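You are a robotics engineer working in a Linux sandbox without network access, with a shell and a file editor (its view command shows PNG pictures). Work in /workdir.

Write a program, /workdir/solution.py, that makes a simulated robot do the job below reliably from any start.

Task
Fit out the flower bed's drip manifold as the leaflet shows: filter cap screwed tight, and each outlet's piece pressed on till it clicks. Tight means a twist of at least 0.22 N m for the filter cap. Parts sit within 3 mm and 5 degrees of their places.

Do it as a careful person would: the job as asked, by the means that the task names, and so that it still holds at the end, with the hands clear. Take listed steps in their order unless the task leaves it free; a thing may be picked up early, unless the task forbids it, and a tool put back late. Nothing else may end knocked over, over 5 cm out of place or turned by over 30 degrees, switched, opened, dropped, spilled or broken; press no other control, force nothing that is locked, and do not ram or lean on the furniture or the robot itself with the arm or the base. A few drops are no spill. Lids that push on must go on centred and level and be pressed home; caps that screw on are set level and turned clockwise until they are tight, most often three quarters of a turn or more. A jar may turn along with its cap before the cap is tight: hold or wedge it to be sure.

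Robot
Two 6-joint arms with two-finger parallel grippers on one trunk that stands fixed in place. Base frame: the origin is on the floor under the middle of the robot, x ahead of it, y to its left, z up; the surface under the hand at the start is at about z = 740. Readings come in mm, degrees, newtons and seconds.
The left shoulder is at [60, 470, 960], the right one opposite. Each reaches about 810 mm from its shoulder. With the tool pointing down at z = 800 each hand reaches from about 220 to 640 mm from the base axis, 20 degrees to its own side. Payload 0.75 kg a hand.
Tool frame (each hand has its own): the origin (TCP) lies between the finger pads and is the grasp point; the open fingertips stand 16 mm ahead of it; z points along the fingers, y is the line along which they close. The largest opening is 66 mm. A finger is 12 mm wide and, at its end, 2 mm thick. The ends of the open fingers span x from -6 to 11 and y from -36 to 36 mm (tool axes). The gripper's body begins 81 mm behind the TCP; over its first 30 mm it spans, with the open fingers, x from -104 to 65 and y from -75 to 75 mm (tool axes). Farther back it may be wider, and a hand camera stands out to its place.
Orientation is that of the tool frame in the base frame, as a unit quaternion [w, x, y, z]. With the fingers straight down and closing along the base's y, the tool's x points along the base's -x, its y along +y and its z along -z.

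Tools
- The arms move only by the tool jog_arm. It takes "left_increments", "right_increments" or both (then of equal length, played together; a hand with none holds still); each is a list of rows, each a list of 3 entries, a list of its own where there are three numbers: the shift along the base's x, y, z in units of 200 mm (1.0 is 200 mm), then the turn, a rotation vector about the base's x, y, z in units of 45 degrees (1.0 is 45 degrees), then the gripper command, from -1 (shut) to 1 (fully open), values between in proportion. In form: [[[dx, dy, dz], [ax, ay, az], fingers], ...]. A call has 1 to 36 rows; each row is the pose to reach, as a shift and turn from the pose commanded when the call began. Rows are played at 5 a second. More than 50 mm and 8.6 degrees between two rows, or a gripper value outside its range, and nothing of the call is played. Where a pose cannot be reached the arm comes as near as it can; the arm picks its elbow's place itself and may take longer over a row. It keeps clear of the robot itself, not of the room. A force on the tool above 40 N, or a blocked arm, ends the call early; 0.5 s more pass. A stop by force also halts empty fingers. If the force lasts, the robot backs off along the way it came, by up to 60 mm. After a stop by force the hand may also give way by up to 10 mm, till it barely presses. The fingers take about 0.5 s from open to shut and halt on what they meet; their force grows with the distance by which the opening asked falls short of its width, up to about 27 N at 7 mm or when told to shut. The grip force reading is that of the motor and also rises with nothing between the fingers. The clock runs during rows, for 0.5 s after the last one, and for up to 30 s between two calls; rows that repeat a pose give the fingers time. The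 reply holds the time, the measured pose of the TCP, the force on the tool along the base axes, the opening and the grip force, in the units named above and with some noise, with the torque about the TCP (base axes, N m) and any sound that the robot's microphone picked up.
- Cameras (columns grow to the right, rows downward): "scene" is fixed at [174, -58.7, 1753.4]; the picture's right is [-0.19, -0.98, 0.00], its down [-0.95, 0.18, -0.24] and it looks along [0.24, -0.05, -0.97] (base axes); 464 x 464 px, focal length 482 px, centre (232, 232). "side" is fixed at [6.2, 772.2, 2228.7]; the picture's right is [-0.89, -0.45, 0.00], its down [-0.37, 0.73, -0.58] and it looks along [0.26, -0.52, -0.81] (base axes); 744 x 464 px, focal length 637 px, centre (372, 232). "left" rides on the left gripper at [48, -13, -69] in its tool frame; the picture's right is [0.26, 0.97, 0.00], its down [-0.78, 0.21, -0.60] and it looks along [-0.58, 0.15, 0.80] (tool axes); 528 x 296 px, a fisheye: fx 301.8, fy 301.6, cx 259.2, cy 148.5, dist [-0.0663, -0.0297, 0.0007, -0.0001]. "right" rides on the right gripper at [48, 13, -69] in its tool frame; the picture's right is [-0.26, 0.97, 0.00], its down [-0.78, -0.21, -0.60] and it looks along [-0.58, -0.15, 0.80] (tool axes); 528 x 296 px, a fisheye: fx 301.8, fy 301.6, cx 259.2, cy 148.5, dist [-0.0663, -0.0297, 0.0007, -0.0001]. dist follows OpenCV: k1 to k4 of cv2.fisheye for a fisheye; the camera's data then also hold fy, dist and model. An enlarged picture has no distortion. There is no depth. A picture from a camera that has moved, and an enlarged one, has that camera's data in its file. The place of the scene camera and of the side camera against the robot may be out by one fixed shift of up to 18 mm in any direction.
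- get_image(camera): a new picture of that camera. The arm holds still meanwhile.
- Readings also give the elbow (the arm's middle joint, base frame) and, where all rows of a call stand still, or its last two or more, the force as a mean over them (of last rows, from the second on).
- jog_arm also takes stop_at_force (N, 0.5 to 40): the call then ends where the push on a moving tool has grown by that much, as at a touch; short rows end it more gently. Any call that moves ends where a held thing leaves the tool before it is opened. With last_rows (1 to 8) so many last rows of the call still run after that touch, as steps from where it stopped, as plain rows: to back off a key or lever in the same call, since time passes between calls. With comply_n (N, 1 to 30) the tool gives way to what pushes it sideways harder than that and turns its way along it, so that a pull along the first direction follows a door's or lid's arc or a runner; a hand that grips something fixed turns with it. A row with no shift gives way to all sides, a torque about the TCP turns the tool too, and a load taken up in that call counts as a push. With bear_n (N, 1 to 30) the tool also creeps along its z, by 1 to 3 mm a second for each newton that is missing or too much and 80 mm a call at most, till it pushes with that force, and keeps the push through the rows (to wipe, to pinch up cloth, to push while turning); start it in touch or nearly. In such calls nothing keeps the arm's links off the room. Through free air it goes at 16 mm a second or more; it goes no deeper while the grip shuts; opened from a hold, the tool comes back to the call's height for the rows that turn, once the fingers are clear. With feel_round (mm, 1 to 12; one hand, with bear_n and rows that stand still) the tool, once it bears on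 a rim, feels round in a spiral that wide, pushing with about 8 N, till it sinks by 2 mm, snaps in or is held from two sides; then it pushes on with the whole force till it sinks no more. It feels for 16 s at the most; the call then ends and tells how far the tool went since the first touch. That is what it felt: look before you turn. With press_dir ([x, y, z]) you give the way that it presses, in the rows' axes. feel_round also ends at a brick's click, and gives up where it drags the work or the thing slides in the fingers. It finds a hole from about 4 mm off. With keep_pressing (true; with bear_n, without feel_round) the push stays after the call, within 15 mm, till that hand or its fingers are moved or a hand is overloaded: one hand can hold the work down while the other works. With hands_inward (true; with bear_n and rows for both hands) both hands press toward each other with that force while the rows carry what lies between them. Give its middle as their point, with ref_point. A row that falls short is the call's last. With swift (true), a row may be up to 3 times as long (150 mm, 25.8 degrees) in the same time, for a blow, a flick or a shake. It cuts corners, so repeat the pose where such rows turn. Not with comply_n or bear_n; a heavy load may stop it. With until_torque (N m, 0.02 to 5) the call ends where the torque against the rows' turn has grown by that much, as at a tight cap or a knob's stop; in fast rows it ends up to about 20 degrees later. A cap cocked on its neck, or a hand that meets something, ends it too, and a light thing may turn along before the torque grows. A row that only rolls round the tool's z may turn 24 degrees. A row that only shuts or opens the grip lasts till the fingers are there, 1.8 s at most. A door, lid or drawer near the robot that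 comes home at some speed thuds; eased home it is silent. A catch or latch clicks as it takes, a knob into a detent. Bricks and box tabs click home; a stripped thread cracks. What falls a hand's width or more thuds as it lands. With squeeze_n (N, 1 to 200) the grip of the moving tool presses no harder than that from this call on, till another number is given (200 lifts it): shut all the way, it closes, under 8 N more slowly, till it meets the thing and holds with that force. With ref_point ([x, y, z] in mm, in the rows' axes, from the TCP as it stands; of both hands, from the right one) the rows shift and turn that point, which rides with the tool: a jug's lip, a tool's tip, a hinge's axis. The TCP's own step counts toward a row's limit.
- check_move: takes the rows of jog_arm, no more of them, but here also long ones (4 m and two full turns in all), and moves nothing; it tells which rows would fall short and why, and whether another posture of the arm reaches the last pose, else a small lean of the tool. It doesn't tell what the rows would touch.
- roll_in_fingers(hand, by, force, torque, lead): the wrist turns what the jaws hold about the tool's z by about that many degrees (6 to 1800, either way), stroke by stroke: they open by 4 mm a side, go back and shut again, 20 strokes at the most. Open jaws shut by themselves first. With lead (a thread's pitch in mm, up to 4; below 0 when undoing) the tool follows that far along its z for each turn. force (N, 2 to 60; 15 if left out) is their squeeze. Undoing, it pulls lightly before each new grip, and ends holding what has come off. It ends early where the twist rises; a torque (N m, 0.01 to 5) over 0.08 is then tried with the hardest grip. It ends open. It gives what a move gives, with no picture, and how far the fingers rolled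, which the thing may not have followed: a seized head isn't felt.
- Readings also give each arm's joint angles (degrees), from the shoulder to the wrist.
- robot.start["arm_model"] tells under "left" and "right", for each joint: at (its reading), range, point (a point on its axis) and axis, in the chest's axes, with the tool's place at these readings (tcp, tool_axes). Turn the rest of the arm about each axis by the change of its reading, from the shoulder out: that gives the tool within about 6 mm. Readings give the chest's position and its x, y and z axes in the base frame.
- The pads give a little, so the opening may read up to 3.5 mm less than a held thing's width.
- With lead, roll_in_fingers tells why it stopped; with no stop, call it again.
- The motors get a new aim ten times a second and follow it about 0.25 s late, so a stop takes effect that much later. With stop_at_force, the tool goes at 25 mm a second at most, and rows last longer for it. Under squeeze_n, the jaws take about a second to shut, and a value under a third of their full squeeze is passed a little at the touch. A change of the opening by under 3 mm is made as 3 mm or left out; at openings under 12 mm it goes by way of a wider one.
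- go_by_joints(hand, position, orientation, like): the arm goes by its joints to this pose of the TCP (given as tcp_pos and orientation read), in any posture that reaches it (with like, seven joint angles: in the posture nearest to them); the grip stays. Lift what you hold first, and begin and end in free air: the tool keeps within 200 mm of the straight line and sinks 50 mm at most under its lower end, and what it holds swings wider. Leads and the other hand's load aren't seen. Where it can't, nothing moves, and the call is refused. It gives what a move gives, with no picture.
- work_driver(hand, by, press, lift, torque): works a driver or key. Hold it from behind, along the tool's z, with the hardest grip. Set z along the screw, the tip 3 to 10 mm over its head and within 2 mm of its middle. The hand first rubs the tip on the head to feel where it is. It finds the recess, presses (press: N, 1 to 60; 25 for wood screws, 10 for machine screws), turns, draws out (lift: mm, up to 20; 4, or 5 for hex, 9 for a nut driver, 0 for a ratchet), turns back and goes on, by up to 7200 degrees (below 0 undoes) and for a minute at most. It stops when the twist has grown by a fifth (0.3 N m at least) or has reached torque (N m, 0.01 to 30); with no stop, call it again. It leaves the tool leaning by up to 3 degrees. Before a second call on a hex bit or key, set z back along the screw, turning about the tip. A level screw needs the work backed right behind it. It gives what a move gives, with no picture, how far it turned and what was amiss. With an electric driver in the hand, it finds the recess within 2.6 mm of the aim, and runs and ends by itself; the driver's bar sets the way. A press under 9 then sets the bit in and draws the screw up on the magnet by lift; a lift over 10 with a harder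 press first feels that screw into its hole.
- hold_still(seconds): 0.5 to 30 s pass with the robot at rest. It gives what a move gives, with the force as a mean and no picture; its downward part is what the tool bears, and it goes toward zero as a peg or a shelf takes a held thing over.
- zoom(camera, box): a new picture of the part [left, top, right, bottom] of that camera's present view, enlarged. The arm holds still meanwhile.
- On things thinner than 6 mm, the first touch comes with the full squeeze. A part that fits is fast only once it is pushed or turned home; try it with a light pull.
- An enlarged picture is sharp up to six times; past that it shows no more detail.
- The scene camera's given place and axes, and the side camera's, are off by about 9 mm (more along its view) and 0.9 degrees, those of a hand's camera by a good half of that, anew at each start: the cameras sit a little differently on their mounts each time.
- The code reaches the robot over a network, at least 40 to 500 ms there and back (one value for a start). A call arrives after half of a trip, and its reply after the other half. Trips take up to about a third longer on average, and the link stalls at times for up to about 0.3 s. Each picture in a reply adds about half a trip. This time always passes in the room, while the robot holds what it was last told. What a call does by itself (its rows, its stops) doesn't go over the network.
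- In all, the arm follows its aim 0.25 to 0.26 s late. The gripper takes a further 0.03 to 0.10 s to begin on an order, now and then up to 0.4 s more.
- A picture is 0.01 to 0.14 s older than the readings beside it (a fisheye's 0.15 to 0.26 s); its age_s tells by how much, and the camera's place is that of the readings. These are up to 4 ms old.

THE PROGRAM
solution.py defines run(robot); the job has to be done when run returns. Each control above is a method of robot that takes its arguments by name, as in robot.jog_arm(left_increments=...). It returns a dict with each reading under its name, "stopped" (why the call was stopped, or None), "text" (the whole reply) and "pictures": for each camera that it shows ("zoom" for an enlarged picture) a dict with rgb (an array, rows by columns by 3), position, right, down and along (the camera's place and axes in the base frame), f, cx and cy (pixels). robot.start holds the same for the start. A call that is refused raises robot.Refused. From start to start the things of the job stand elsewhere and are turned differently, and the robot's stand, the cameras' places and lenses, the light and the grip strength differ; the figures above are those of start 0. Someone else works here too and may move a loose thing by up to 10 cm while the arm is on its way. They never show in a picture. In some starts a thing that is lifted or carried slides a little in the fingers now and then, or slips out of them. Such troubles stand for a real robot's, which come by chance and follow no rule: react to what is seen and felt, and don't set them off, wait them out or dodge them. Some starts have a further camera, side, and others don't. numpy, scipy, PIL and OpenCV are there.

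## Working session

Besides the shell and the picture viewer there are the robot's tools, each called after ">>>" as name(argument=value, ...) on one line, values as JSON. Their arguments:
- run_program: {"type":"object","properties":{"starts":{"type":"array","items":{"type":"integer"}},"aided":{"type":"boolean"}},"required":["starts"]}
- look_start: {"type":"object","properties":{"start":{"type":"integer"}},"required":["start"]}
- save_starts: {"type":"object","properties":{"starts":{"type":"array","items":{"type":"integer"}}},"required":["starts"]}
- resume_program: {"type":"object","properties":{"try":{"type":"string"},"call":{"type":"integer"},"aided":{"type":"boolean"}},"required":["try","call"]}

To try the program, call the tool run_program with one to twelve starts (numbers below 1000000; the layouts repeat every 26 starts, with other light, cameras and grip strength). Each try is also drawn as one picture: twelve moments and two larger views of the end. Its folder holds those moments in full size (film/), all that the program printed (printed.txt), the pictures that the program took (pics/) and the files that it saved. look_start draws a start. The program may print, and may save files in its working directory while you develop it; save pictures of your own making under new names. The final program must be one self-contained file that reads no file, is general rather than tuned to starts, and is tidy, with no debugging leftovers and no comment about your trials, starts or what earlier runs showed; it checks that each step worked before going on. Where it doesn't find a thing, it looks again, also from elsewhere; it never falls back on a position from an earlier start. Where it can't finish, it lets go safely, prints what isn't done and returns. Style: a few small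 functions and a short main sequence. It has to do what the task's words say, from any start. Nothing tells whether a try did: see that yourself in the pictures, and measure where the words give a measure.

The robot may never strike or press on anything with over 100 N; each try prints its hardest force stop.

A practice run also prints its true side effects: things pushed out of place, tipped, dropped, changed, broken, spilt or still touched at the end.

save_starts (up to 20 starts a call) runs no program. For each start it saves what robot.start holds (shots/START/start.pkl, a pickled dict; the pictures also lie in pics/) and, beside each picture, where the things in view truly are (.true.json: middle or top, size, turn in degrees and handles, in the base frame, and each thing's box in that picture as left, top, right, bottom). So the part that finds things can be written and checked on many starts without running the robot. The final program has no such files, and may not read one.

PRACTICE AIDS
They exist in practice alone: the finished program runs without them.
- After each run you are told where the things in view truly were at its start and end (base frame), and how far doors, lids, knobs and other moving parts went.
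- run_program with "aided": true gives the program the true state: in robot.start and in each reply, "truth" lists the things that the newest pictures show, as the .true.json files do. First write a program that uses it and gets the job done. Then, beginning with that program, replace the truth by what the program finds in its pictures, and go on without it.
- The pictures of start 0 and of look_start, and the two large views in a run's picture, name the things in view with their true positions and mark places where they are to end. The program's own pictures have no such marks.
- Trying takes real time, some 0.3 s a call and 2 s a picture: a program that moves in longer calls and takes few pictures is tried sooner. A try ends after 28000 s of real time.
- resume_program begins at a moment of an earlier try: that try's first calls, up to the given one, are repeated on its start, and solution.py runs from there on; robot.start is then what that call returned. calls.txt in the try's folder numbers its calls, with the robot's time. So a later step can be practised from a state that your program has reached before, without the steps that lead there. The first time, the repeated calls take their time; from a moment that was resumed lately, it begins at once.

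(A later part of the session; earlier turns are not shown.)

>>> run_program(starts=[2,6], aided=true)

```text
start 2: the program ran to its end; ended at 1218 s after 582 calls; force stops 0; side effects: none; picture: runs/018_start2/film.png
truly, at the start (base frame, mm): drip manifold middle [387.0, 172.0, 781.0], turned -30.0 degrees; filter screen middle [411.0, 487.0, 771.0], turned 99.0 degrees; sealing ring middle [580.0, 354.0, 744.0], turned 50.0 degrees; filter cap middle [521.0, 557.0, 762.0], turned -21.0 degrees; dripper middle [453.0, -83.0, 751.0], turned -14.0 degrees; sprayer middle [476.0, -7.0, 750.0], turned -16.0 degrees; dripper middle [614.0, 146.0, 751.0], turned -152.0 degrees; bubbler middle [594.0, 200.0, 752.0], turned 3.0 degrees; dripper middle [394.0, -157.0, 751.0], turned -3.0 degrees; stopper middle [278.0, -100.0, 749.0], turned -126.0 degrees
truly, at the end (base frame, mm): drip manifold middle [386.0, 172.0, 781.0], turned -30.0 degrees; filter screen middle [291.0, 226.0, 811.0], turned 48.0 degrees; sealing ring middle [293.0, 226.0, 804.0], turned 99.0 degrees; filter cap middle [292.0, 226.0, 831.0], turned 78.0 degrees; dripper middle [467.0, 126.0, 815.0], turned -92.0 degrees; sprayer middle [373.0, 179.0, 824.0], turned -100.0 degrees; dripper middle [405.0, 162.0, 815.0], turned 63.0 degrees; bubbler middle [436.0, 144.0, 817.0], turned 81.0 degrees; dripper middle [342.0, 197.0, 815.0], turned -105.0 degrees; stopper middle [499.0, 108.0, 809.0], turned -12.0 degrees
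Setback: the bubbler does not go onto its seat
Setback: the red dripper does not go onto its seat

start 6: the program ran to its end; ended at 1455 s after 666 calls; force stops 1, the hardest at 40 N; side effects: none; picture: runs/018_start6/film.png
truly, at the start (base frame, mm): drip manifold middle [498.0, 13.0, 781.0], turned 141.0 degrees; filter screen middle [387.0, 260.0, 771.0], turned 118.0 degrees; sealing ring middle [593.0, 218.0, 744.0], turned -44.0 degrees; filter cap middle [484.0, 264.0, 762.0], turned 52.0 degrees; dripper middle [507.0, -272.0, 751.0], turned 17.0 degrees; sprayer middle [586.0, -360.0, 750.0], turned -139.0 degrees; dripper middle [527.0, -353.0, 751.0], turned 176.0 degrees; bubbler middle [323.0, -355.0, 752.0], turned -36.0 degrees; dripper middle [574.0, -178.0, 751.0], turned 163.0 degrees; stopper middle [634.0, -189.0, 749.0], turned -164.0 degrees
truly, at the end (base frame, mm): drip manifold middle [512.0, 22.0, 781.0], turned 145.0 degrees; filter screen middle [601.0, -40.0, 811.0], turned 33.0 degrees; sealing ring middle [601.0, -40.0, 804.0], turned 111.0 degrees; filter cap middle [601.0, -40.0, 830.0], turned 86.0 degrees; dripper middle [507.0, -272.0, 751.0], turned 17.0 degrees; sprayer middle [524.0, 14.0, 824.0], turned -180.0 degrees; dripper middle [494.0, 34.0, 815.0], turned -145.0 degrees; bubbler middle [323.0, -355.0, 752.0], turned -36.0 degrees; dripper middle [554.0, -7.0, 815.0], turned -163.0 degrees; stopper middle [634.0, -189.0, 749.0], turned -164.0 degrees
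Setback: the sealing ring is not seen in the fingers
Setback: the sealing ring is not where it was
Setback: the fingers do not get round the red dripper
Setback: the fingers do not get round the bubbler
Setback: the fingers do not get round the bubbler
Setback: the fingers do not get round the bubbler
Setback: the fingers do not get round the bubbler
Setback: the fingers do not get round the bubbler
Setback: the fingers do not get round the bubbler
Setback: the fingers do not get round the bubbler
Not done: bubbler, red dripper, stopper
```

```bash
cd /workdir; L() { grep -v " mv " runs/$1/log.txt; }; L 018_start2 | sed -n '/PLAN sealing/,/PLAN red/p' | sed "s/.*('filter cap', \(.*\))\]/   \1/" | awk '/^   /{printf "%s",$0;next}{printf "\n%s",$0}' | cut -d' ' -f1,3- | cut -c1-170
```

```text
#78 PLAN sealing ring left 0.78 False
#80 pick sealing ring 0.93 [ 0.3 -0.3 -0.4  0.   0.   0. ]
#87 hold sealing ring 0.96 234.89 [ 1.7 -0.  -0.2 -0.5 -0.3 -0.4] width 41.20
#90 seat 0.82 174.30 [-0.2  0.3  0.5  0.1  0.1 -0.2]
#91 hold sealing ring 0.95 231.99 [ 0.  -0.   0.9  0.2  0.1 -0.4] width 41.20
#93 lower sealing ring 26 [-1.51  0.73 24.57] w 46.50
#97 lower sealing ring 22.50 [-0.69  1.71 20.8 ] w 46.50
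#98 hold sealing ring 0.77 195.09 [ 0.3 -0.3 -1.2 -0.4  1.4 -0.1] width 46.50
#98 lowered [-1.94  1.29 21.92] 1.59
#101 poise left 0.33 0.00
#103 seat 0.72 460.26 [-1.1  0.6  0.4 -0.2 -0.  -0.3]
#104 on seat sealing ring 0.84 161.62 [ 1.3  0.6 -0.4  0.9  1.  -0. ]
#104 PLAN filter cap left 0.94 False
#106 pick filter cap 0.87 [ 1.9  0.3 -3.3  0.   0.   0. ]
#112 hold filter cap 0.83 150.28 [-0.3  0.  -1.   0.5 -0.1  0.2] width 45.30
#115 seat 0.51 164.80 [ 0.4  0.4  0.4 -0.1  0.6 -0.2]
#116 hold filter cap 0.63 118.86 [ 0.1 -0.  -0.1 -0.2  0.  -0.2] width 45.30
#119 lower filter cap 17 [ 0.26  0.18 16.66] w 45.30
#120 lower filter cap 8.50 [-0.11 -0.59  8.73] w 45.30
#121 hold filter cap 0.72 135.71 [ 0.3  0.   0.4  0.1 -0.4 -0.2] width 45.30
#121 lowered [0.02 0.16 8.11] 0.36
#126 seat 0.59 143.05 [ 0.3  1.1  0.1 -0.2  0.6 -0.1]
#127 on seat filter cap 0.54 125.58 [-0.5  0.3  6.  -1.3 -1.1 -0. ]
#127 stroke left 45 0.00 6.03
#132 turn 0 44 3.83 [-0.2  0.3  3.9] -0.12 M [-0.28, -0.06, 0.12] 44.40 None   [293.0, 226.0, 837.0], 0, 140.0
#141 turn 1 44 1.63 [-1.1  0.4  1.1] 0.28 M [-0.8, -0.34, 0.1] 44.60 None   [292.0, 226.0, 835.0], 0, -124.0
#149 turn 2 6 1.33 [-0.3 -0.6  1.4] 0.47 M [-0.47, -0.37, 0.19] 45.30 None   [292.0, 226.0, 835.0], 0, -160.0
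#151 turn 2 3 1.18 [-0.5 -0.6  1.2] -0.03 M [-0.57, -0.31, 0.12] 45.30 None   [292.0, 226.0, 835.0], 0, -179.0
#153 turn 2 3 1.03 [-0.7 -0.6  1. ] -0.11 M [-0.31, -0.07, 0.08] 45.30 None   [292.0, 226.0, 835.0], 0, 163.0
#155 turn 2 3 0.88 [-0.8 -0.6  0.9] 0.07 M [-0.23, 0.16, 0.1] 45.30 None   [292.0, 226.0, 834.0], 0, 145.0
#157 turn 2 3 0.73 [-1.  -0.5  0.7] 0.21 M [-0.49, -0.25, 0.16] 45.30 None   [292.0, 226.0, 834.0], 0, 127.0
#159 turn 2 3 0.58 [-1.1 -0.8  0.7] 0.46 M [-0.11, 0.1, 0.15] 45.30 None   [292.0, 226.0, 834.0], 0, 109.0
#161 turn 2 3 0.43 [-1.2 -0.6  0.5] 0.04 M [0.02, 0.13, 0.12] 45.30 None   [292.0, 226.0, 834.0], 0, 91.0
#163 turn 2 3 0.28 [-1.2 -0.5  0.2] 0.04 M [-0.31, -0.43, 0.15] 45.30 None   [292.0, 226.0, 834.0], 0, 73.0
#165 turn 2 3 0.13 [-1.2 -0.3  0.1] 0.14 M [-0.45, -0.4, 0.16] 45.30 None   [292.0, 226.0, 834.0], 0, 55.0
#167 turn 2 3 -0.02 [-1.3  0.2 -0.1] 0.31 M [-0.56, -0.6, 0.19] 45.30 None   [292.0, 226.0, 834.0], 0, 37.0
#169 turn 2 3 -0.17 [-1.2  0.3 -0.2] 0.60 M [-0.56, -0.43, 0.19] 45.30 None   [292.0, 226.0, 833.0], 0, 19.0
#171 turn 2 3 -0.32 [-1.   0.4 -0.4] 0.22 M [0.05, 0.09, 0.04] 45.30 None   [292.0, 226.0, 833.0], 0, 1.0
#173 turn 2 3 -0.47 [-0.9  0.5 -0.6] 0.23 M [-0.66, -0.33, 0.17] 45.30 None   [292.0, 226.0, 833.0], 0, -17.0
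#175 turn 2 2 -0.57 [-0.6  0.4 -0.5] -0.18 M [0.07, 0.21, -0.03] 45.30 None   [292.0, 226.0, 833.0], 0, -30.0
#183 turn 3 3 -0.72 [-0.2 -0.3 -0.7] -0.04 M [0.38, 0.24, -0.01] 45.80 None   [292.0, 226.0, 833.0], 0, -48.0
#185 turn 3 3 -0.87 [-0.2 -0.5 -0.8] -0.29 M [0.32, 0.16, -0.02] 45.80 None   [292.0, 226.0, 833.0], 0, -66.0
#187 turn 3 3 -1.02 [-0.3 -0.6 -1. ] -0.25 M [0.24, 0.24, 0.01] 45.80 None   [292.0, 226.0, 833.0], 0, -84.0
#189 turn 3 3 -1.17 [-0.8 -0.7 -1. ] 0.26 M [-0.2, -0.03, 0.14] 45.80 None   [292.0, 226.0, 832.0], 0, -101.0
#191 turn 3 3 -1.32 [-1.  -0.8 -1.2] 0.06 M [-0.25, 0.16, 0.12] 45.80 None   [292.0, 226.0, 832.0], 0, -119.0
#193 turn 3 3 -1.47 [-1.2 -0.7 -1.4] 0.06 M [-0.47, -0.1, 0.11] 45.80 None   [292.0, 226.0, 832.0], 0, -138.0
#195 turn 3 3 -1.62 [-1.3 -0.6 -1.6] -0.09 M [-0.07, 0.05, 0.14] 45.80 None   [292.0, 226.0, 832.0], 0, -156.0
#197 turn 3 3 -1.77 [-1.2 -0.3 -1.5] 0.23 M [-0.16, -0.04, 0.14] 45.80 None   [292.0, 226.0, 832.0], 0, -173.0
#199 turn 3 3 -1.92 [-1.3 -0.2 -1.7] 0.03 M [-0.35, -0.55, 0.16] 45.80 None   [292.0, 226.0, 832.0], 0, 169.0
#201 turn 3 3 -2.07 [-1.3  0.1 -1.8] -0.09 M [0.39, 0.03, -0.02] 45.80 None   [292.0, 226.0, 831.0], 0, 150.0
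#203 turn 3 3 -2.22 [-1.3  0.1 -2. ] 0.14 M [-0.3, -0.38, 0.13] 45.80 None   [292.0, 226.0, 831.0], 0, 132.0
#205 turn 3 3 -2.37 [-1.2  0.1 -2.3] -0.33 M [-0.41, -0.31, 0.18] 45.80 None   [292.0, 226.0, 831.0], 0, 114.0
#207 turn 3 3 -2.52 [-1.1  0.2 -2.4] 0.50 M [-0.4, -0.1, 0.16] 45.80 None   [292.0, 226.0, 831.0], 0, 97.0
#209 turn 3 3 -2.67 [-1.   0.2 -2.5] 0.13 M [-0.75, -0.41, 0.16] 45.80 None   [292.0, 226.0, 831.0], 0, 79.0
#213 PLAN red dripper right 0.56 False
```

```bash
cd /workdir && wc -l src/*.py && ls runs | tail -20
```

```text
   67 src/10_geom.py
   86 src/20_shapes.py
   61 src/30_things.py
  152 src/40_view.py
   45 src/50_kin.py
   55 src/55_clear.py
  223 src/60_arm.py
  328 src/70_bench.py
  136 src/80_plan.py
  169 src/85_handle.py
  142 src/90_job.py
 1464 total
007_start13
007_start5
008_start0
008_start6
009_start0
010_start0
011_start1
011_start20
012_start1
012_start20
013_start1
014_start1
015_start1
015_start20
016_start10
016_start2
017_start2
017_start6
018_start2
018_start6
```

```bash
cd /workdir && cat src/10_geom.py src/20_shapes.py src/30_things.py
```

```text
"""Fits out the drip manifold: screen, sealing ring, filter cap, then the six outlets."""
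from dataclasses import dataclass, field
from functools import partial
from itertools import product

import cv2
import numpy as np
from scipy import ndimage
from scipy.optimize import least_squares
from scipy.spatial.transform import Rotation

# ---------------------------------------------------------------- geometry (mm, degrees)
X, Y, Z = np.eye(3)
TABLE = 740.0
norm, inv = np.linalg.norm, np.linalg.inv


def unit(v):
    return v / np.maximum(norm(v, axis=-1, keepdims=True), 1e-9)


def turn(vector):
    return Rotation.from_rotvec(vector, degrees=True).as_matrix()


def turn_of(matrix):
    return Rotation.from_matrix(matrix).as_rotvec(degrees=True)


def frame(rotation=np.eye(3), origin=(0, 0, 0)):
    pose = np.eye(4)
    pose[:3, :3], pose[:3, 3] = rotation, origin
    return pose


def shift(vector):
    return frame(origin=vector)


def spin(vector, about=np.zeros(3)):
    return shift(about) @ frame(turn(vector)) @ shift(-about)


def apply(pose, points):
    return np.asarray(points, float) @ pose[:3, :3].T + pose[:3, 3]


def heading(v):
    return np.degrees(np.arctan2(v[1], v[0]))


def swing(a, b):
    """The shortest turn that takes direction a to direction b."""
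    axis = np.cross(a, b)
    return unit(axis) * np.degrees(np.arctan2(norm(axis), a @ b))


def raised(pose, height):
    return shift(height * Z) @ pose


def straight(start, goal, step, angle):
    """Evenly spaced poses after start up to goal, no farther apart than this step and angle."""
    way, twist = goal[:3, 3] - start[:3, 3], turn_of(goal[:3, :3] @ start[:3, :3].T)
    count = int(max(norm(way) / step, norm(twist) / angle)) + 1
    return np.array([frame(turn(twist * k) @ start[:3, :3], start[:3, 3] + way * k)
                     for k in np.arange(1, count + 1) / count])


# ---------------------------------------------------------------- shapes of the things
TONES = ("dark", "brass", "grey", "label", "white", "red", "green", "blue", "orange", "any")


@dataclass
class Shape:
    """Edge samples (point, tangent, both face normals, tone) and the solids that may hide them."""
    edges: np.ndarray
    solids: list = field(default_factory=list)

    def __add__(self, other):
        return Shape(np.vstack([self.edges, other.edges]), self.solids + other.solids)

    def at(self, pose):
        edges = self.edges.copy()
        edges[:, :12] = (edges[:, :12].reshape(-1, 4, 3) @ pose[:3, :3].T).reshape(-1, 12)
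        edges[:, :3] += pose[:3, 3]
        return Shape(edges, [(profile, bore, pose @ own) for profile, bore, own in self.solids])

    def hides(self, points, eye):
        rays = points[:, None] + unit(eye - points)[:, None] * np.geomspace(1, 130, 36)[:, None]
        hidden = np.zeros(len(points), bool)
        for profile, bore, pose in self.solids:
            x, y, z = np.moveaxis(apply(inv(pose), rays), -1, 0)
            radius = np.interp(z, profile[:, 1], profile[:, 0], left=0, right=0)
            hidden |= ((np.hypot(x, y) < radius - 0.15) & (np.hypot(x, y) >= 1.01 * bore)).any(1)
        return hidden

    def outline(self, eye):
        """The silhouette seen from eye: points, outward normals and the tone inside."""
        sight = eye - self.edges[:, :3]
        e = self.edges[(sight * self.edges[:, 6:9]).sum(1) * (sight * self.edges[:, 9:12]).sum(1) < 0]
        e = e[~self.hides(e[:, :3], eye)]
        out = unit(np.cross(e[:, 3:6], eye - e[:, :3]))
        out *= np.sign((out * (e[:, 6:9] + e[:, 9:12])).sum(1, keepdims=True))
        return e[:, :3], out, e[:, 12].astype(int)


def edge_rows(tone, *vectors):
    rows = np.concatenate(np.broadcast_arrays(*vectors), -1).reshape(-1, 12)
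    return np.c_[rows, np.full(len(rows), TONES.index(tone))]


def lathe(tone, profile, step=1.0, bore=0):
    """A solid of revolution about z; the profile lists (radius, height) from the bottom up."""
    profile = np.array(profile, float)
    closed = np.vstack([[0, profile[0, 1]], profile, [0, profile[-1, 1]]])
    faces = unit(np.diff(closed, axis=0))[:, ::-1] * [1, -1]

    def around(rz, angles):
        return np.c_[rz[0] * np.cos(angles), rz[0] * np.sin(angles), np.full(len(angles), rz[1])]

    rows = []
    rims = [((bore, profile[0, 1]), (-1, 0), (0, -1)), ((bore, profile[-1, 1]), (0, 1), (-1, 0))]
    for corner, below, above in [*zip(profile, faces, faces[1:]), *rims]:
        if below[0] * above[1] - below[1] * above[0] > 0:
            a = np.linspace(0, 2 * np.pi, int(2 * np.pi * corner[0] / step), endpoint=False)
            rows.append(edge_rows(tone, around(corner, a), around((1, 0), a + np.pi / 2),
                                  around(below, a), around(above, a)))
    a, half = np.radians(np.arange(0, 360, 6)), np.radians(3)
    for low, high, face in zip(profile, profile[1:], faces[1:]):
        count = int(norm(high - low) / step + 0.7) * (high[1] > low[1])
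        rows += [edge_rows(tone, around(low + (high - low) * (i + 0.5) / count, a), around(high - low, a),
                           around(face, a - half), around(face, a + half)) for i in range(count)]
    return Shape(np.vstack(rows), [(profile, bore, frame())])


def box(xs, ys, zs):
    return np.array(list(product(xs, ys, zs)), float)


def block(tone, corners, step):
    """A six-sided solid from its eight corners, ordered as box() gives them."""
    rows, middle = [], corners.mean(0)
    for axis, i, j in product(range(3), (0, 1), (0, 1)):
        c = np.moveaxis(corners.reshape(2, 2, 2, 3), axis, 0)
        (start, end), normals = c[:, i, j], []
        for side in (c[0, 1 - i, j], c[0, i, 1 - j]):
            normal = unit(np.cross(end - start, side - start))
            normals.append(normal * np.sign(normal @ (start - middle)))
        count = int(norm(end - start) / step + 0.7)
        places = (np.arange(count)[:, None] + 0.5) / max(count, 1)
        rows.append(edge_rows(tone, start + places * (end - start), end - start, *normals))
    return Shape(np.vstack(rows))


@dataclass(eq=False)
class Kind:
    """A sort of part. Its z runs from the open end to the top."""
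    name: str
    tone: str
    shape: Shape
    radius: float
    length: float
    waist: float                        # the height at which it is gripped
    width: float                        # its width there
    face: float                         # the height of the face that the fingertips press on
    slants: tuple = (60, 70, 52, 80)    # the fingers' angles to its axis, the best first
    seat: float = 60                    # the height of its open end over the table when it is set on
    entry: float = 9                    # how far above that it first meets the manifold
    stages: tuple = (1.2,)              # the heights over the seat by which it is lowered
    shut: float = 0                     # the opening that is asked for to hold it
    span: float = 0                     # the opening with which it is pressed


def dripper(tone):
    body = lathe(tone, [(9, 0), (9, 10.5), (11, 12.2), (11, 21.2), (9.2, 23.4)], 0.5)
    nozzle = lathe("dark", [(3, 23.4), (3, 28), (2, 30.4)], 0.5)
    return Kind(tone + " dripper", tone, body + nozzle, 11, 30, 17, 22, 23.4, span=12)


def screen_shape():
    ends = lathe("blue", [(10, 0), (11, 1), (11, 7)], 0.6) + lathe("blue", [(11, 55), (11, 61), (10, 62)], 0.6)
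    return Shape(ends.edges, ends.solids + lathe("blue", [(10.8, 7), (10.8, 55)], 20).solids)


UPRIGHT = (0, 15, 28, 36, 44, 52, 60)
RED_DRIPPER, GREEN_DRIPPER = dripper("red"), dripper("green")
SPRAYER = Kind("sprayer", "blue", lathe("blue", [(8.7, 0), (8.7, 22), (3.8, 28)], 0.5)
               + lathe("dark", [(3, 28), (3, 40)]) + lathe("blue", [(3, 40), (11, 45.4), (10.4, 47)], 0.5),
               11, 47, 17, 17.4, 47)
BUBBLER = Kind("bubbler", "orange", lathe("orange", [(9, 0), (9, 10.4), (12.3, 16), (12.3, 30), (8.4, 34)], 0.5),
               12.3, 34, 22, 24.5, 34)
STOPPER = Kind("stopper", "white", lathe("any", [(9, 0), (9, 16), (7.5, 18)], 0.5), 9, 18, 12, 18, 18, UPRIGHT)
SCREEN = Kind("filter screen", "blue", screen_shape(), 11, 62, 53, 22, 62, UPRIGHT, 40, 42, (32, 1))
RING = Kind("sealing ring", "red", lathe("red", [(24.1, 0.3), (24.1, 7.7)], bore=18), 24, 8, 6.5, 48, 8,
            UPRIGHT[:5], 60, 44, (26, 22.5), shut=41, span=39)
CAP = Kind("filter cap", "grey", lathe("grey", [(23.5, 0), (23.5, 42.2), (19.3, 45)]), 23.5, 45, 35, 47, 45,
           UPRIGHT, 68, 36, (17, 8.5))
OUTLET_PIECES = (RED_DRIPPER, SPRAYER, GREEN_DRIPPER, BUBBLER, RED_DRIPPER, STOPPER)
KINDS = (SCREEN, RING, CAP, RED_DRIPPER, SPRAYER, GREEN_DRIPPER, BUBBLER, STOPPER)

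# The manifold's frame lies under the middle of its slab, with x from the filter to outlet 6.
FILTER_X = -108
OUTLET_X = -50 + 36 * np.arange(6)
SLAB = box((-164.5, 164.5), (-54.5, 54.5), (0.5, 21.5))
OUTLET = lathe("dark", [(8.9, 46), (8.9, 60)], 2) + lathe("brass", [(3.45, 60), (3.45, 66.9), (2.35, 69)], 0.7)
MANIFOLD = sum((OUTLET.at(shift(x * X)) for x in OUTLET_X),
               block("grey", SLAB, 4) + block("label", box((-70, 150), (-55, -31), (22, 22.1)), 3)
               + lathe("dark", [(12.7, 0), (12.7, 233), (10.7, 236)], 3).at(frame(turn(90 * Y), (-84, 0, 40.2)))
               + lathe("dark", [(23.9, 22), (23.9, 60), (17, 60), (17, 80.5), (15.5, 82)], 1.5).at(shift(FILTER_X * X)))

# The leaflet's frame lies at the middle of its lower edge, with x pointing away from the robot.
LEAFLET_FACE = frame(turn(-62 * Y))
LEAFLET_SHEET = apply(LEAFLET_FACE, box((0, 282), (-211, 211), (-2, 0)))
```

```bash
cd /workdir && cat src/40_view.py src/50_kin.py src/55_clear.py
```

```text
# ---------------------------------------------------------------- fitting shapes to pictures
def ramp(value, zero, one):
    return np.clip((value - zero) / (one - zero), 0, 1)


def wood_colour(rgb):
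    """The table's log colour in a picture: the camera's reference for cast and brightness."""
    colour = np.log(cv2.GaussianBlur(rgb.astype(np.float32), (0, 0), 1) + 8)
    rg, gb = colour[..., 0] - colour[..., 1], colour[..., 1] - colour[..., 2]
    return np.median(colour[(rg > 0.03) & (rg < 0.4) & (gb > 0.18) & (gb < 0.6) & (colour[..., 1] > 4.1)], 0)


class View:
    """A picture, its camera, and how much each pixel looks like each tone."""

    def __init__(self, picture, wood, pose=None):
        axes = np.c_[picture["right"], picture["down"], picture["along"]]
        self.pose = frame(turn(turn_of(axes)), picture["position"]) if pose is None else pose
        self.focal, self.centre = picture["f"], np.array([picture["cx"], picture["cy"]]) - 0.5
        self.rgb = cv2.GaussianBlur(picture["rgb"].astype(np.float32), (0, 0), 0.7)
        self.size = np.array(self.rgb.shape[1::-1])
        self.free = np.ones(self.rgb.shape[:2], np.uint8)
        r, g, b = np.moveaxis(np.log(self.rgb + 8) - wood, -1, 0)
        grey = ramp(b - r, 0.08, 0.4) * ramp(b - r, 1.0, 0.75) * ramp(g - r, 0.55, 0.35)
        self.timber = (ramp(np.hypot(r - g, g - b), 0.25, 0.12) * ramp(g, -1.0, -0.7)).astype(np.float32)
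        self.tones = np.stack([
            ramp(np.maximum(r + 0.15, g), -0.15, -0.95),
            ramp(g - b, 0.1, 0.6) * ramp(r - g, -0.3, -0.1),
            grey * ramp(g, -1.1, -0.8),
            grey * ramp(g, -0.3, 0.45) * 2,
            grey * ramp(g, -0.35, 0.2),
            ramp(r - g, 0.12, 0.5) * ramp(r - 2 * g + b, 0.05, 0.35),
            ramp(g - r, 0.25, 0.65) * ramp(g - b, -0.2, 0.0),
            ramp(b - r, 0.65, 1.15) * ramp(b - g, 0.35, 0.5),
            ramp(r - b, 0.2, 0.7) * ramp(r - g, 0.1, 0.25) * ramp(g - b, 0.05, 0.25),
        ]).astype(np.float32)

    def project(self, points):
        local = apply(inv(self.pose), points)
        return self.centre + self.focal * local[..., :2] / np.maximum(local[..., 2:], 1)

    def ground(self, pixels, height):
        """Where the lines of sight through pixels meet a level plane."""
        flat = (np.asarray(pixels, float) - self.centre) / self.focal
        rays = flat @ self.pose[:3, :2].T + self.pose[:3, 2]
        return self.pose[:3, 3] + rays * (height - self.pose[2, 3]) / np.minimum(rays[..., 2:], -1e-3)

    def shows(self, pixels):
        u, v = np.clip(pixels, 0, self.size - 1).astype(int).T
        return ((pixels > 3) & (pixels < self.size - 4)).all(-1) & (self.free[v, u] > 0)

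    def cover(self, points, margin=3):
        """Leaves out what lies behind the convex body with these corners."""
        hull = cv2.convexHull(np.clip(self.project(points), -9000, 9000).astype(np.int32))
        cv2.fillConvexPoly(self.free, hull, 0)
        cv2.polylines(self.free, [hull], True, 0, 2 * margin)


def sample(image, pixels):
    return cv2.remap(image, pixels.astype(np.float32), None, cv2.INTER_LINEAR, borderMode=cv2.BORDER_REPLICATE)


def edge_strength(view, pixels, normals, tones, offsets):
    """Along each normal, how clearly the picture steps out of the wanted tone (offsets 0.5 px apart)."""
    line = pixels[:, None] + normals[:, None] * offsets[:, None]
    aside = normals[:, None, ::-1] * [1.2, -1.2]
    rgb = sum(sample(view.rgb, line + k * aside) for k in (-1, 0, 1)) / 3
    tone = np.zeros(line.shape[:2], np.float32)
    for t in set(tones) - {len(view.tones)}:
        tone[tones == t] = sample(view.tones[t], line[tones == t])
    step = np.r_[1, 1, 1, 1, 0, 0, 0, -1, -1, -1, -1] / 4
    contrast = norm(ndimage.correlate1d(np.log(rgb + 8), step, 1, mode="nearest"), axis=-1)
    drop = np.where(tones[:, None] < len(view.tones), ndimage.correlate1d(tone, step, mode="nearest"), 1.5 * contrast)
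    slope = norm(np.gradient(rgb, axis=1), axis=-1)
    crest = slope / np.maximum(ndimage.maximum_filter1d(slope, 13), 2.5)
    return ramp(drop, 0.08, 0.3) * crest ** 2


def nudged(pivot, change):
    return pivot @ frame(turn(change[3:]), change[:3]) @ inv(pivot)


def edge_terms(view, shape, pose, pivot, spread, reach):
    """Edge strengths across the visible outline, and how far each point moves per unit of spread."""
    points, out, tones = shape.outline(apply(inv(pose), view.pose[:3, 3]))
    points, out = apply(pose, points), out @ pose[:3, :3].T
    seen = view.shows(view.project(points))
    if seen.sum() < 12:
        return None
    points, out, tones = points[seen], out[seen], tones[seen]
    pixels = view.project(points)
    tangents = unit(view.project(points + 0.1 * np.cross(out, unit(points - view.pose[:3, 3]))) - pixels)
    normals = tangents[:, ::-1] * [1, -1]
    normals *= np.sign((normals * (view.project(points + 0.1 * out) - pixels)).sum(1, keepdims=True))
    moves = np.stack([((view.project(apply(nudged(pivot, d), points)) - pixels) * normals).sum(1) * 100
                      for d in np.diag(spread) / 100], 1)
    reach = np.ceil(np.clip(reach * np.percentile(norm(moves, axis=1), 80), 7, 110))
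    offsets = np.arange(-reach, reach + 0.1, 0.5)
    return edge_strength(view, pixels, normals, tones, offsets), offsets, moves, pixels, tones


def search_step(strength, offsets, moves, width):
    """The change that lays most of the outline on edges, by an ever finer random search."""
    random, rows = np.random.default_rng(0), np.arange(0, len(moves), len(moves) // 220 + 1)
    scale, kept = np.median(norm(moves, axis=1)), np.zeros((1, 6))
    for count, keep in ((2500, 40), (1600, 20), (1200, 10), (800, 5), (500, 1)):
        blur = max(0.16 * width * scale, 0.7) * 2
        soft = ndimage.gaussian_filter1d(ndimage.maximum_filter1d(strength[rows], int(2 * blur) | 1), blur * 0.7)
        tries = np.vstack([kept, np.resize(kept, (count, 6)) + random.normal(0, width, (count, 6))])
        index = np.clip((tries @ moves[rows].T - offsets[0]) * 2 + 0.5, 0, len(offsets) - 1).astype(int)
        score = soft[np.arange(len(rows)), index].mean(1) - 0.002 * (tries ** 2).sum(1)
        kept, width = tries[np.argsort(-score)[:keep]], width * 0.5
    return kept[0]


def polish_step(strength, offsets, moves, total):
    """The least-squares change towards the nearest edges, and how well each point is then borne out."""
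    change = np.zeros(6)
    for width in (3.0, 2.0, 1.5, 1.2, 1.2):
        near = strength * np.exp(-0.5 * ((offsets - (moves @ change)[:, None]) / width) ** 2)
        peak = strength ** 2 * (abs(offsets - offsets[near.argmax(1)][:, None]) < 1.6) + 1e-9
        found = (peak * offsets).sum(1) / peak.sum(1)
        weight = near.max(1) / (1 + ((found - moves @ change) / (0.6 * width)) ** 2) / 4
        change = np.linalg.solve(moves.T * weight @ moves + np.eye(6), moves.T @ (weight * found) - total)
    return change, near.max(1)


@dataclass
class Fit:
    pose: np.ndarray
    share: float = 0.0
    count: float = 0.0


def fit(view, shape, guess, spread, pivot=None):
    """Fits a shape's outline. Spread is the doubt in shift and turn along the pivot's axes."""
    pivot, spread, total = guess if pivot is None else pivot, np.array(spread, float), np.zeros(6)
    for width in (1.0, 0.3, 0, 0):
        move = nudged(pivot, total * spread)
        terms = edge_terms(view, shape, move @ guess, move @ pivot, spread, 3 * width)
        if terms is None:
            return Fit(guess)
        if width:
            total += search_step(*terms[:3], width)
        else:
            change, support = polish_step(*terms[:3], total)
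            total += change
    result = Fit(nudged(pivot, total * spread) @ guess, support.mean(), support.sum())
    DBG_FIT(view, shape, guess, result, terms, support, total * spread)
    return result


# ---------------------------------------------------------------- arm kinematics
def about(axis, angles):
    return turn(np.multiply.outer(angles, axis))


class Chain:
    """Waist, shoulder, elbow and a three-axis wrist; every method takes stacks of poses or angles."""

    def __init__(self, model, chest):
        points = np.array(model["point"] + [model["tcp"]]) + chest
        self.shoulder, upper = points[1], points[3] - points[1]
        self.upper, self.fore, self.tool = norm(upper), norm(points[5] - points[3]), norm(points[7] - points[5])
        self.sense = np.sign(model["axis"][0][2]) ** np.array([1, 0, 0, 1, 0, 1])
        ahead = about(Z, model["at"][0] * self.sense[0]) @ X
        self.crook = np.degrees(np.arctan2(upper @ ahead, upper[2])) - model["at"][1]
        self.limits = np.delete(model["range"], 2, 0).T

    def links(self, angles):
        """The elbow's place, the wrist's place and the forearm's axes."""
        q = (angles * self.sense).T
        elbow = self.shoulder + about(Z, q[0]) @ about(Y, q[1] + self.crook) @ Z * self.upper
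        forearm = about(Z, q[0]) @ about(Y, q[1] + q[2])
        return elbow, elbow + forearm @ Z * self.fore, forearm

    def pose(self, angles):
        q, (_, wrist, forearm) = (angles * self.sense).T, self.links(angles)
        pose = np.zeros(wrist.shape[:-1] + (4, 4)) + np.eye(4)
        pose[..., :3, :3] = forearm @ about(Z, q[3]) @ about(Y, q[4]) @ about(Z, q[5])
        pose[..., :3, 3] = wrist + pose[..., :3, 2] * self.tool
        return pose

    def angles(self, pose):
        """The joint angles for a pose, elbow up and wrist bent down; NaN where it is out of reach."""
        x, y, z = (pose[..., :3, 3] - self.tool * pose[..., :3, 2] - self.shoulder).T
        cosine = (x * x + y * y + z * z - self.upper ** 2 - self.fore ** 2) / (2 * self.upper * self.fore)
        bend = np.arccos(np.clip(cosine, -1, 1))
        lean = np.arctan2(np.hypot(x, y), z) - np.arctan2(np.sin(bend), self.upper / self.fore + np.cos(bend))
        waist, lean, bend = np.degrees([np.arctan2(y, x), lean, bend])
        w = np.swapaxes(about(Z, waist) @ about(Y, lean + bend), -1, -2) @ pose[..., :3, :3]
        wrist = np.degrees([np.arctan2(w[..., 1, 2], w[..., 0, 2]), np.arccos(np.clip(w[..., 2, 2], -1, 1)),
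                            np.arctan2(w[..., 2, 1], -w[..., 2, 0])])
        angles = np.stack([waist, lean - self.crook, bend + self.crook, *wrist], -1) * self.sense
        return np.where((cosine < 1)[..., None], angles, np.nan)


# ---------------------------------------------------------------- keeping clear of things
FINGER_TIP = np.array([(x, y, z) for i, j in product((0, 1), repeat=2) for x, y, z in (
    ((-0.4, 9.5)[i], (0, 2.1)[j], 16), ((-12, 15.9)[i], (3.3, 16.2)[j], -16))])
FINGER_ROOT = np.vstack([box((-25, 21), (4, 25), [-34]), box((-31, 31), (5, 27), (-48, -58))])


def grid(xs, ys, zs, step):
    return box(*(np.linspace(a, b, int((b - a) / step) + 2) for a, b in (xs, ys, zs)))


def both_fingers(points, opening):
    return [(points + Y * opening / 2) * (1, side, 1) for side in (1, -1)]


FINGER_POINTS = np.vstack([
    box(np.linspace(np.interp(z, (-45, -16, 16), (-32, -14, -0.4)), np.interp(z, (-52, -38, 16), (31, 22, 9.5)), 4),
        (np.interp(z, (-34, 16), (5, 0)), np.interp(z, (-40, 16), (27, 2.1))), [z])
    for z in (16, 10, 4, -3, -11, -20, -30, -41, -53)])
HAND_POINTS = np.vstack([
    grid((-22, 26), (-75, 75), (-105, -80), 26), grid((-30, 32), (-32, 32), (-230, -110), 45),
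    apply(frame(turn(30 * Y), (-102, 0, -90)), grid((0, 46), (-22, 22), (-26, 0), 27)),
    apply(frame(turn(-36 * Y), (48, 0, -69)), grid((-8, 9), (-22, 22), (-16, 0), 18))])


@dataclass
class Obstacle:
    """A box (three half sizes) or a cylinder (radius and half length) around a pose."""
    pose: np.ndarray
    half: tuple

    def distance(self, points):
        local = abs(apply(inv(self.pose), points))
        if len(self.half) == 2:
            local = np.stack([np.hypot(local[..., 0], local[..., 1]), local[..., 2]], -1)
        beyond = local - self.half
        return norm(np.maximum(beyond, 0), axis=-1) + np.minimum(beyond.max(-1), 0)


def room(poses, points, obstacles, table=True):
    """For each pose, the least distance of the points that ride with it from the obstacles."""
    placed = np.einsum("nij,pj->npi", poses[:, :3, :3], points) + poses[:, None, :3, 3]
    least = placed[..., 2].min(1) - TABLE if table else np.full(len(poses), 999.0)
    reach = norm(points, axis=1).max() + 60
    for obstacle in obstacles:
        near = obstacle.distance(poses[:, :3, 3]) < reach
        least[near] = np.minimum(least[near], obstacle.distance(placed[near]).min(1))
    return least


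def hand_room(poses, opening, obstacles):
    """The hand's clearance; its body wants 3 mm more than the fingers, which may go down to the table."""
    fingers = np.vstack(both_fingers(FINGER_POINTS, opening))
    return np.minimum(room(poses, HAND_POINTS, obstacles) - 3, room(poses, fingers, obstacles, table=False))
```

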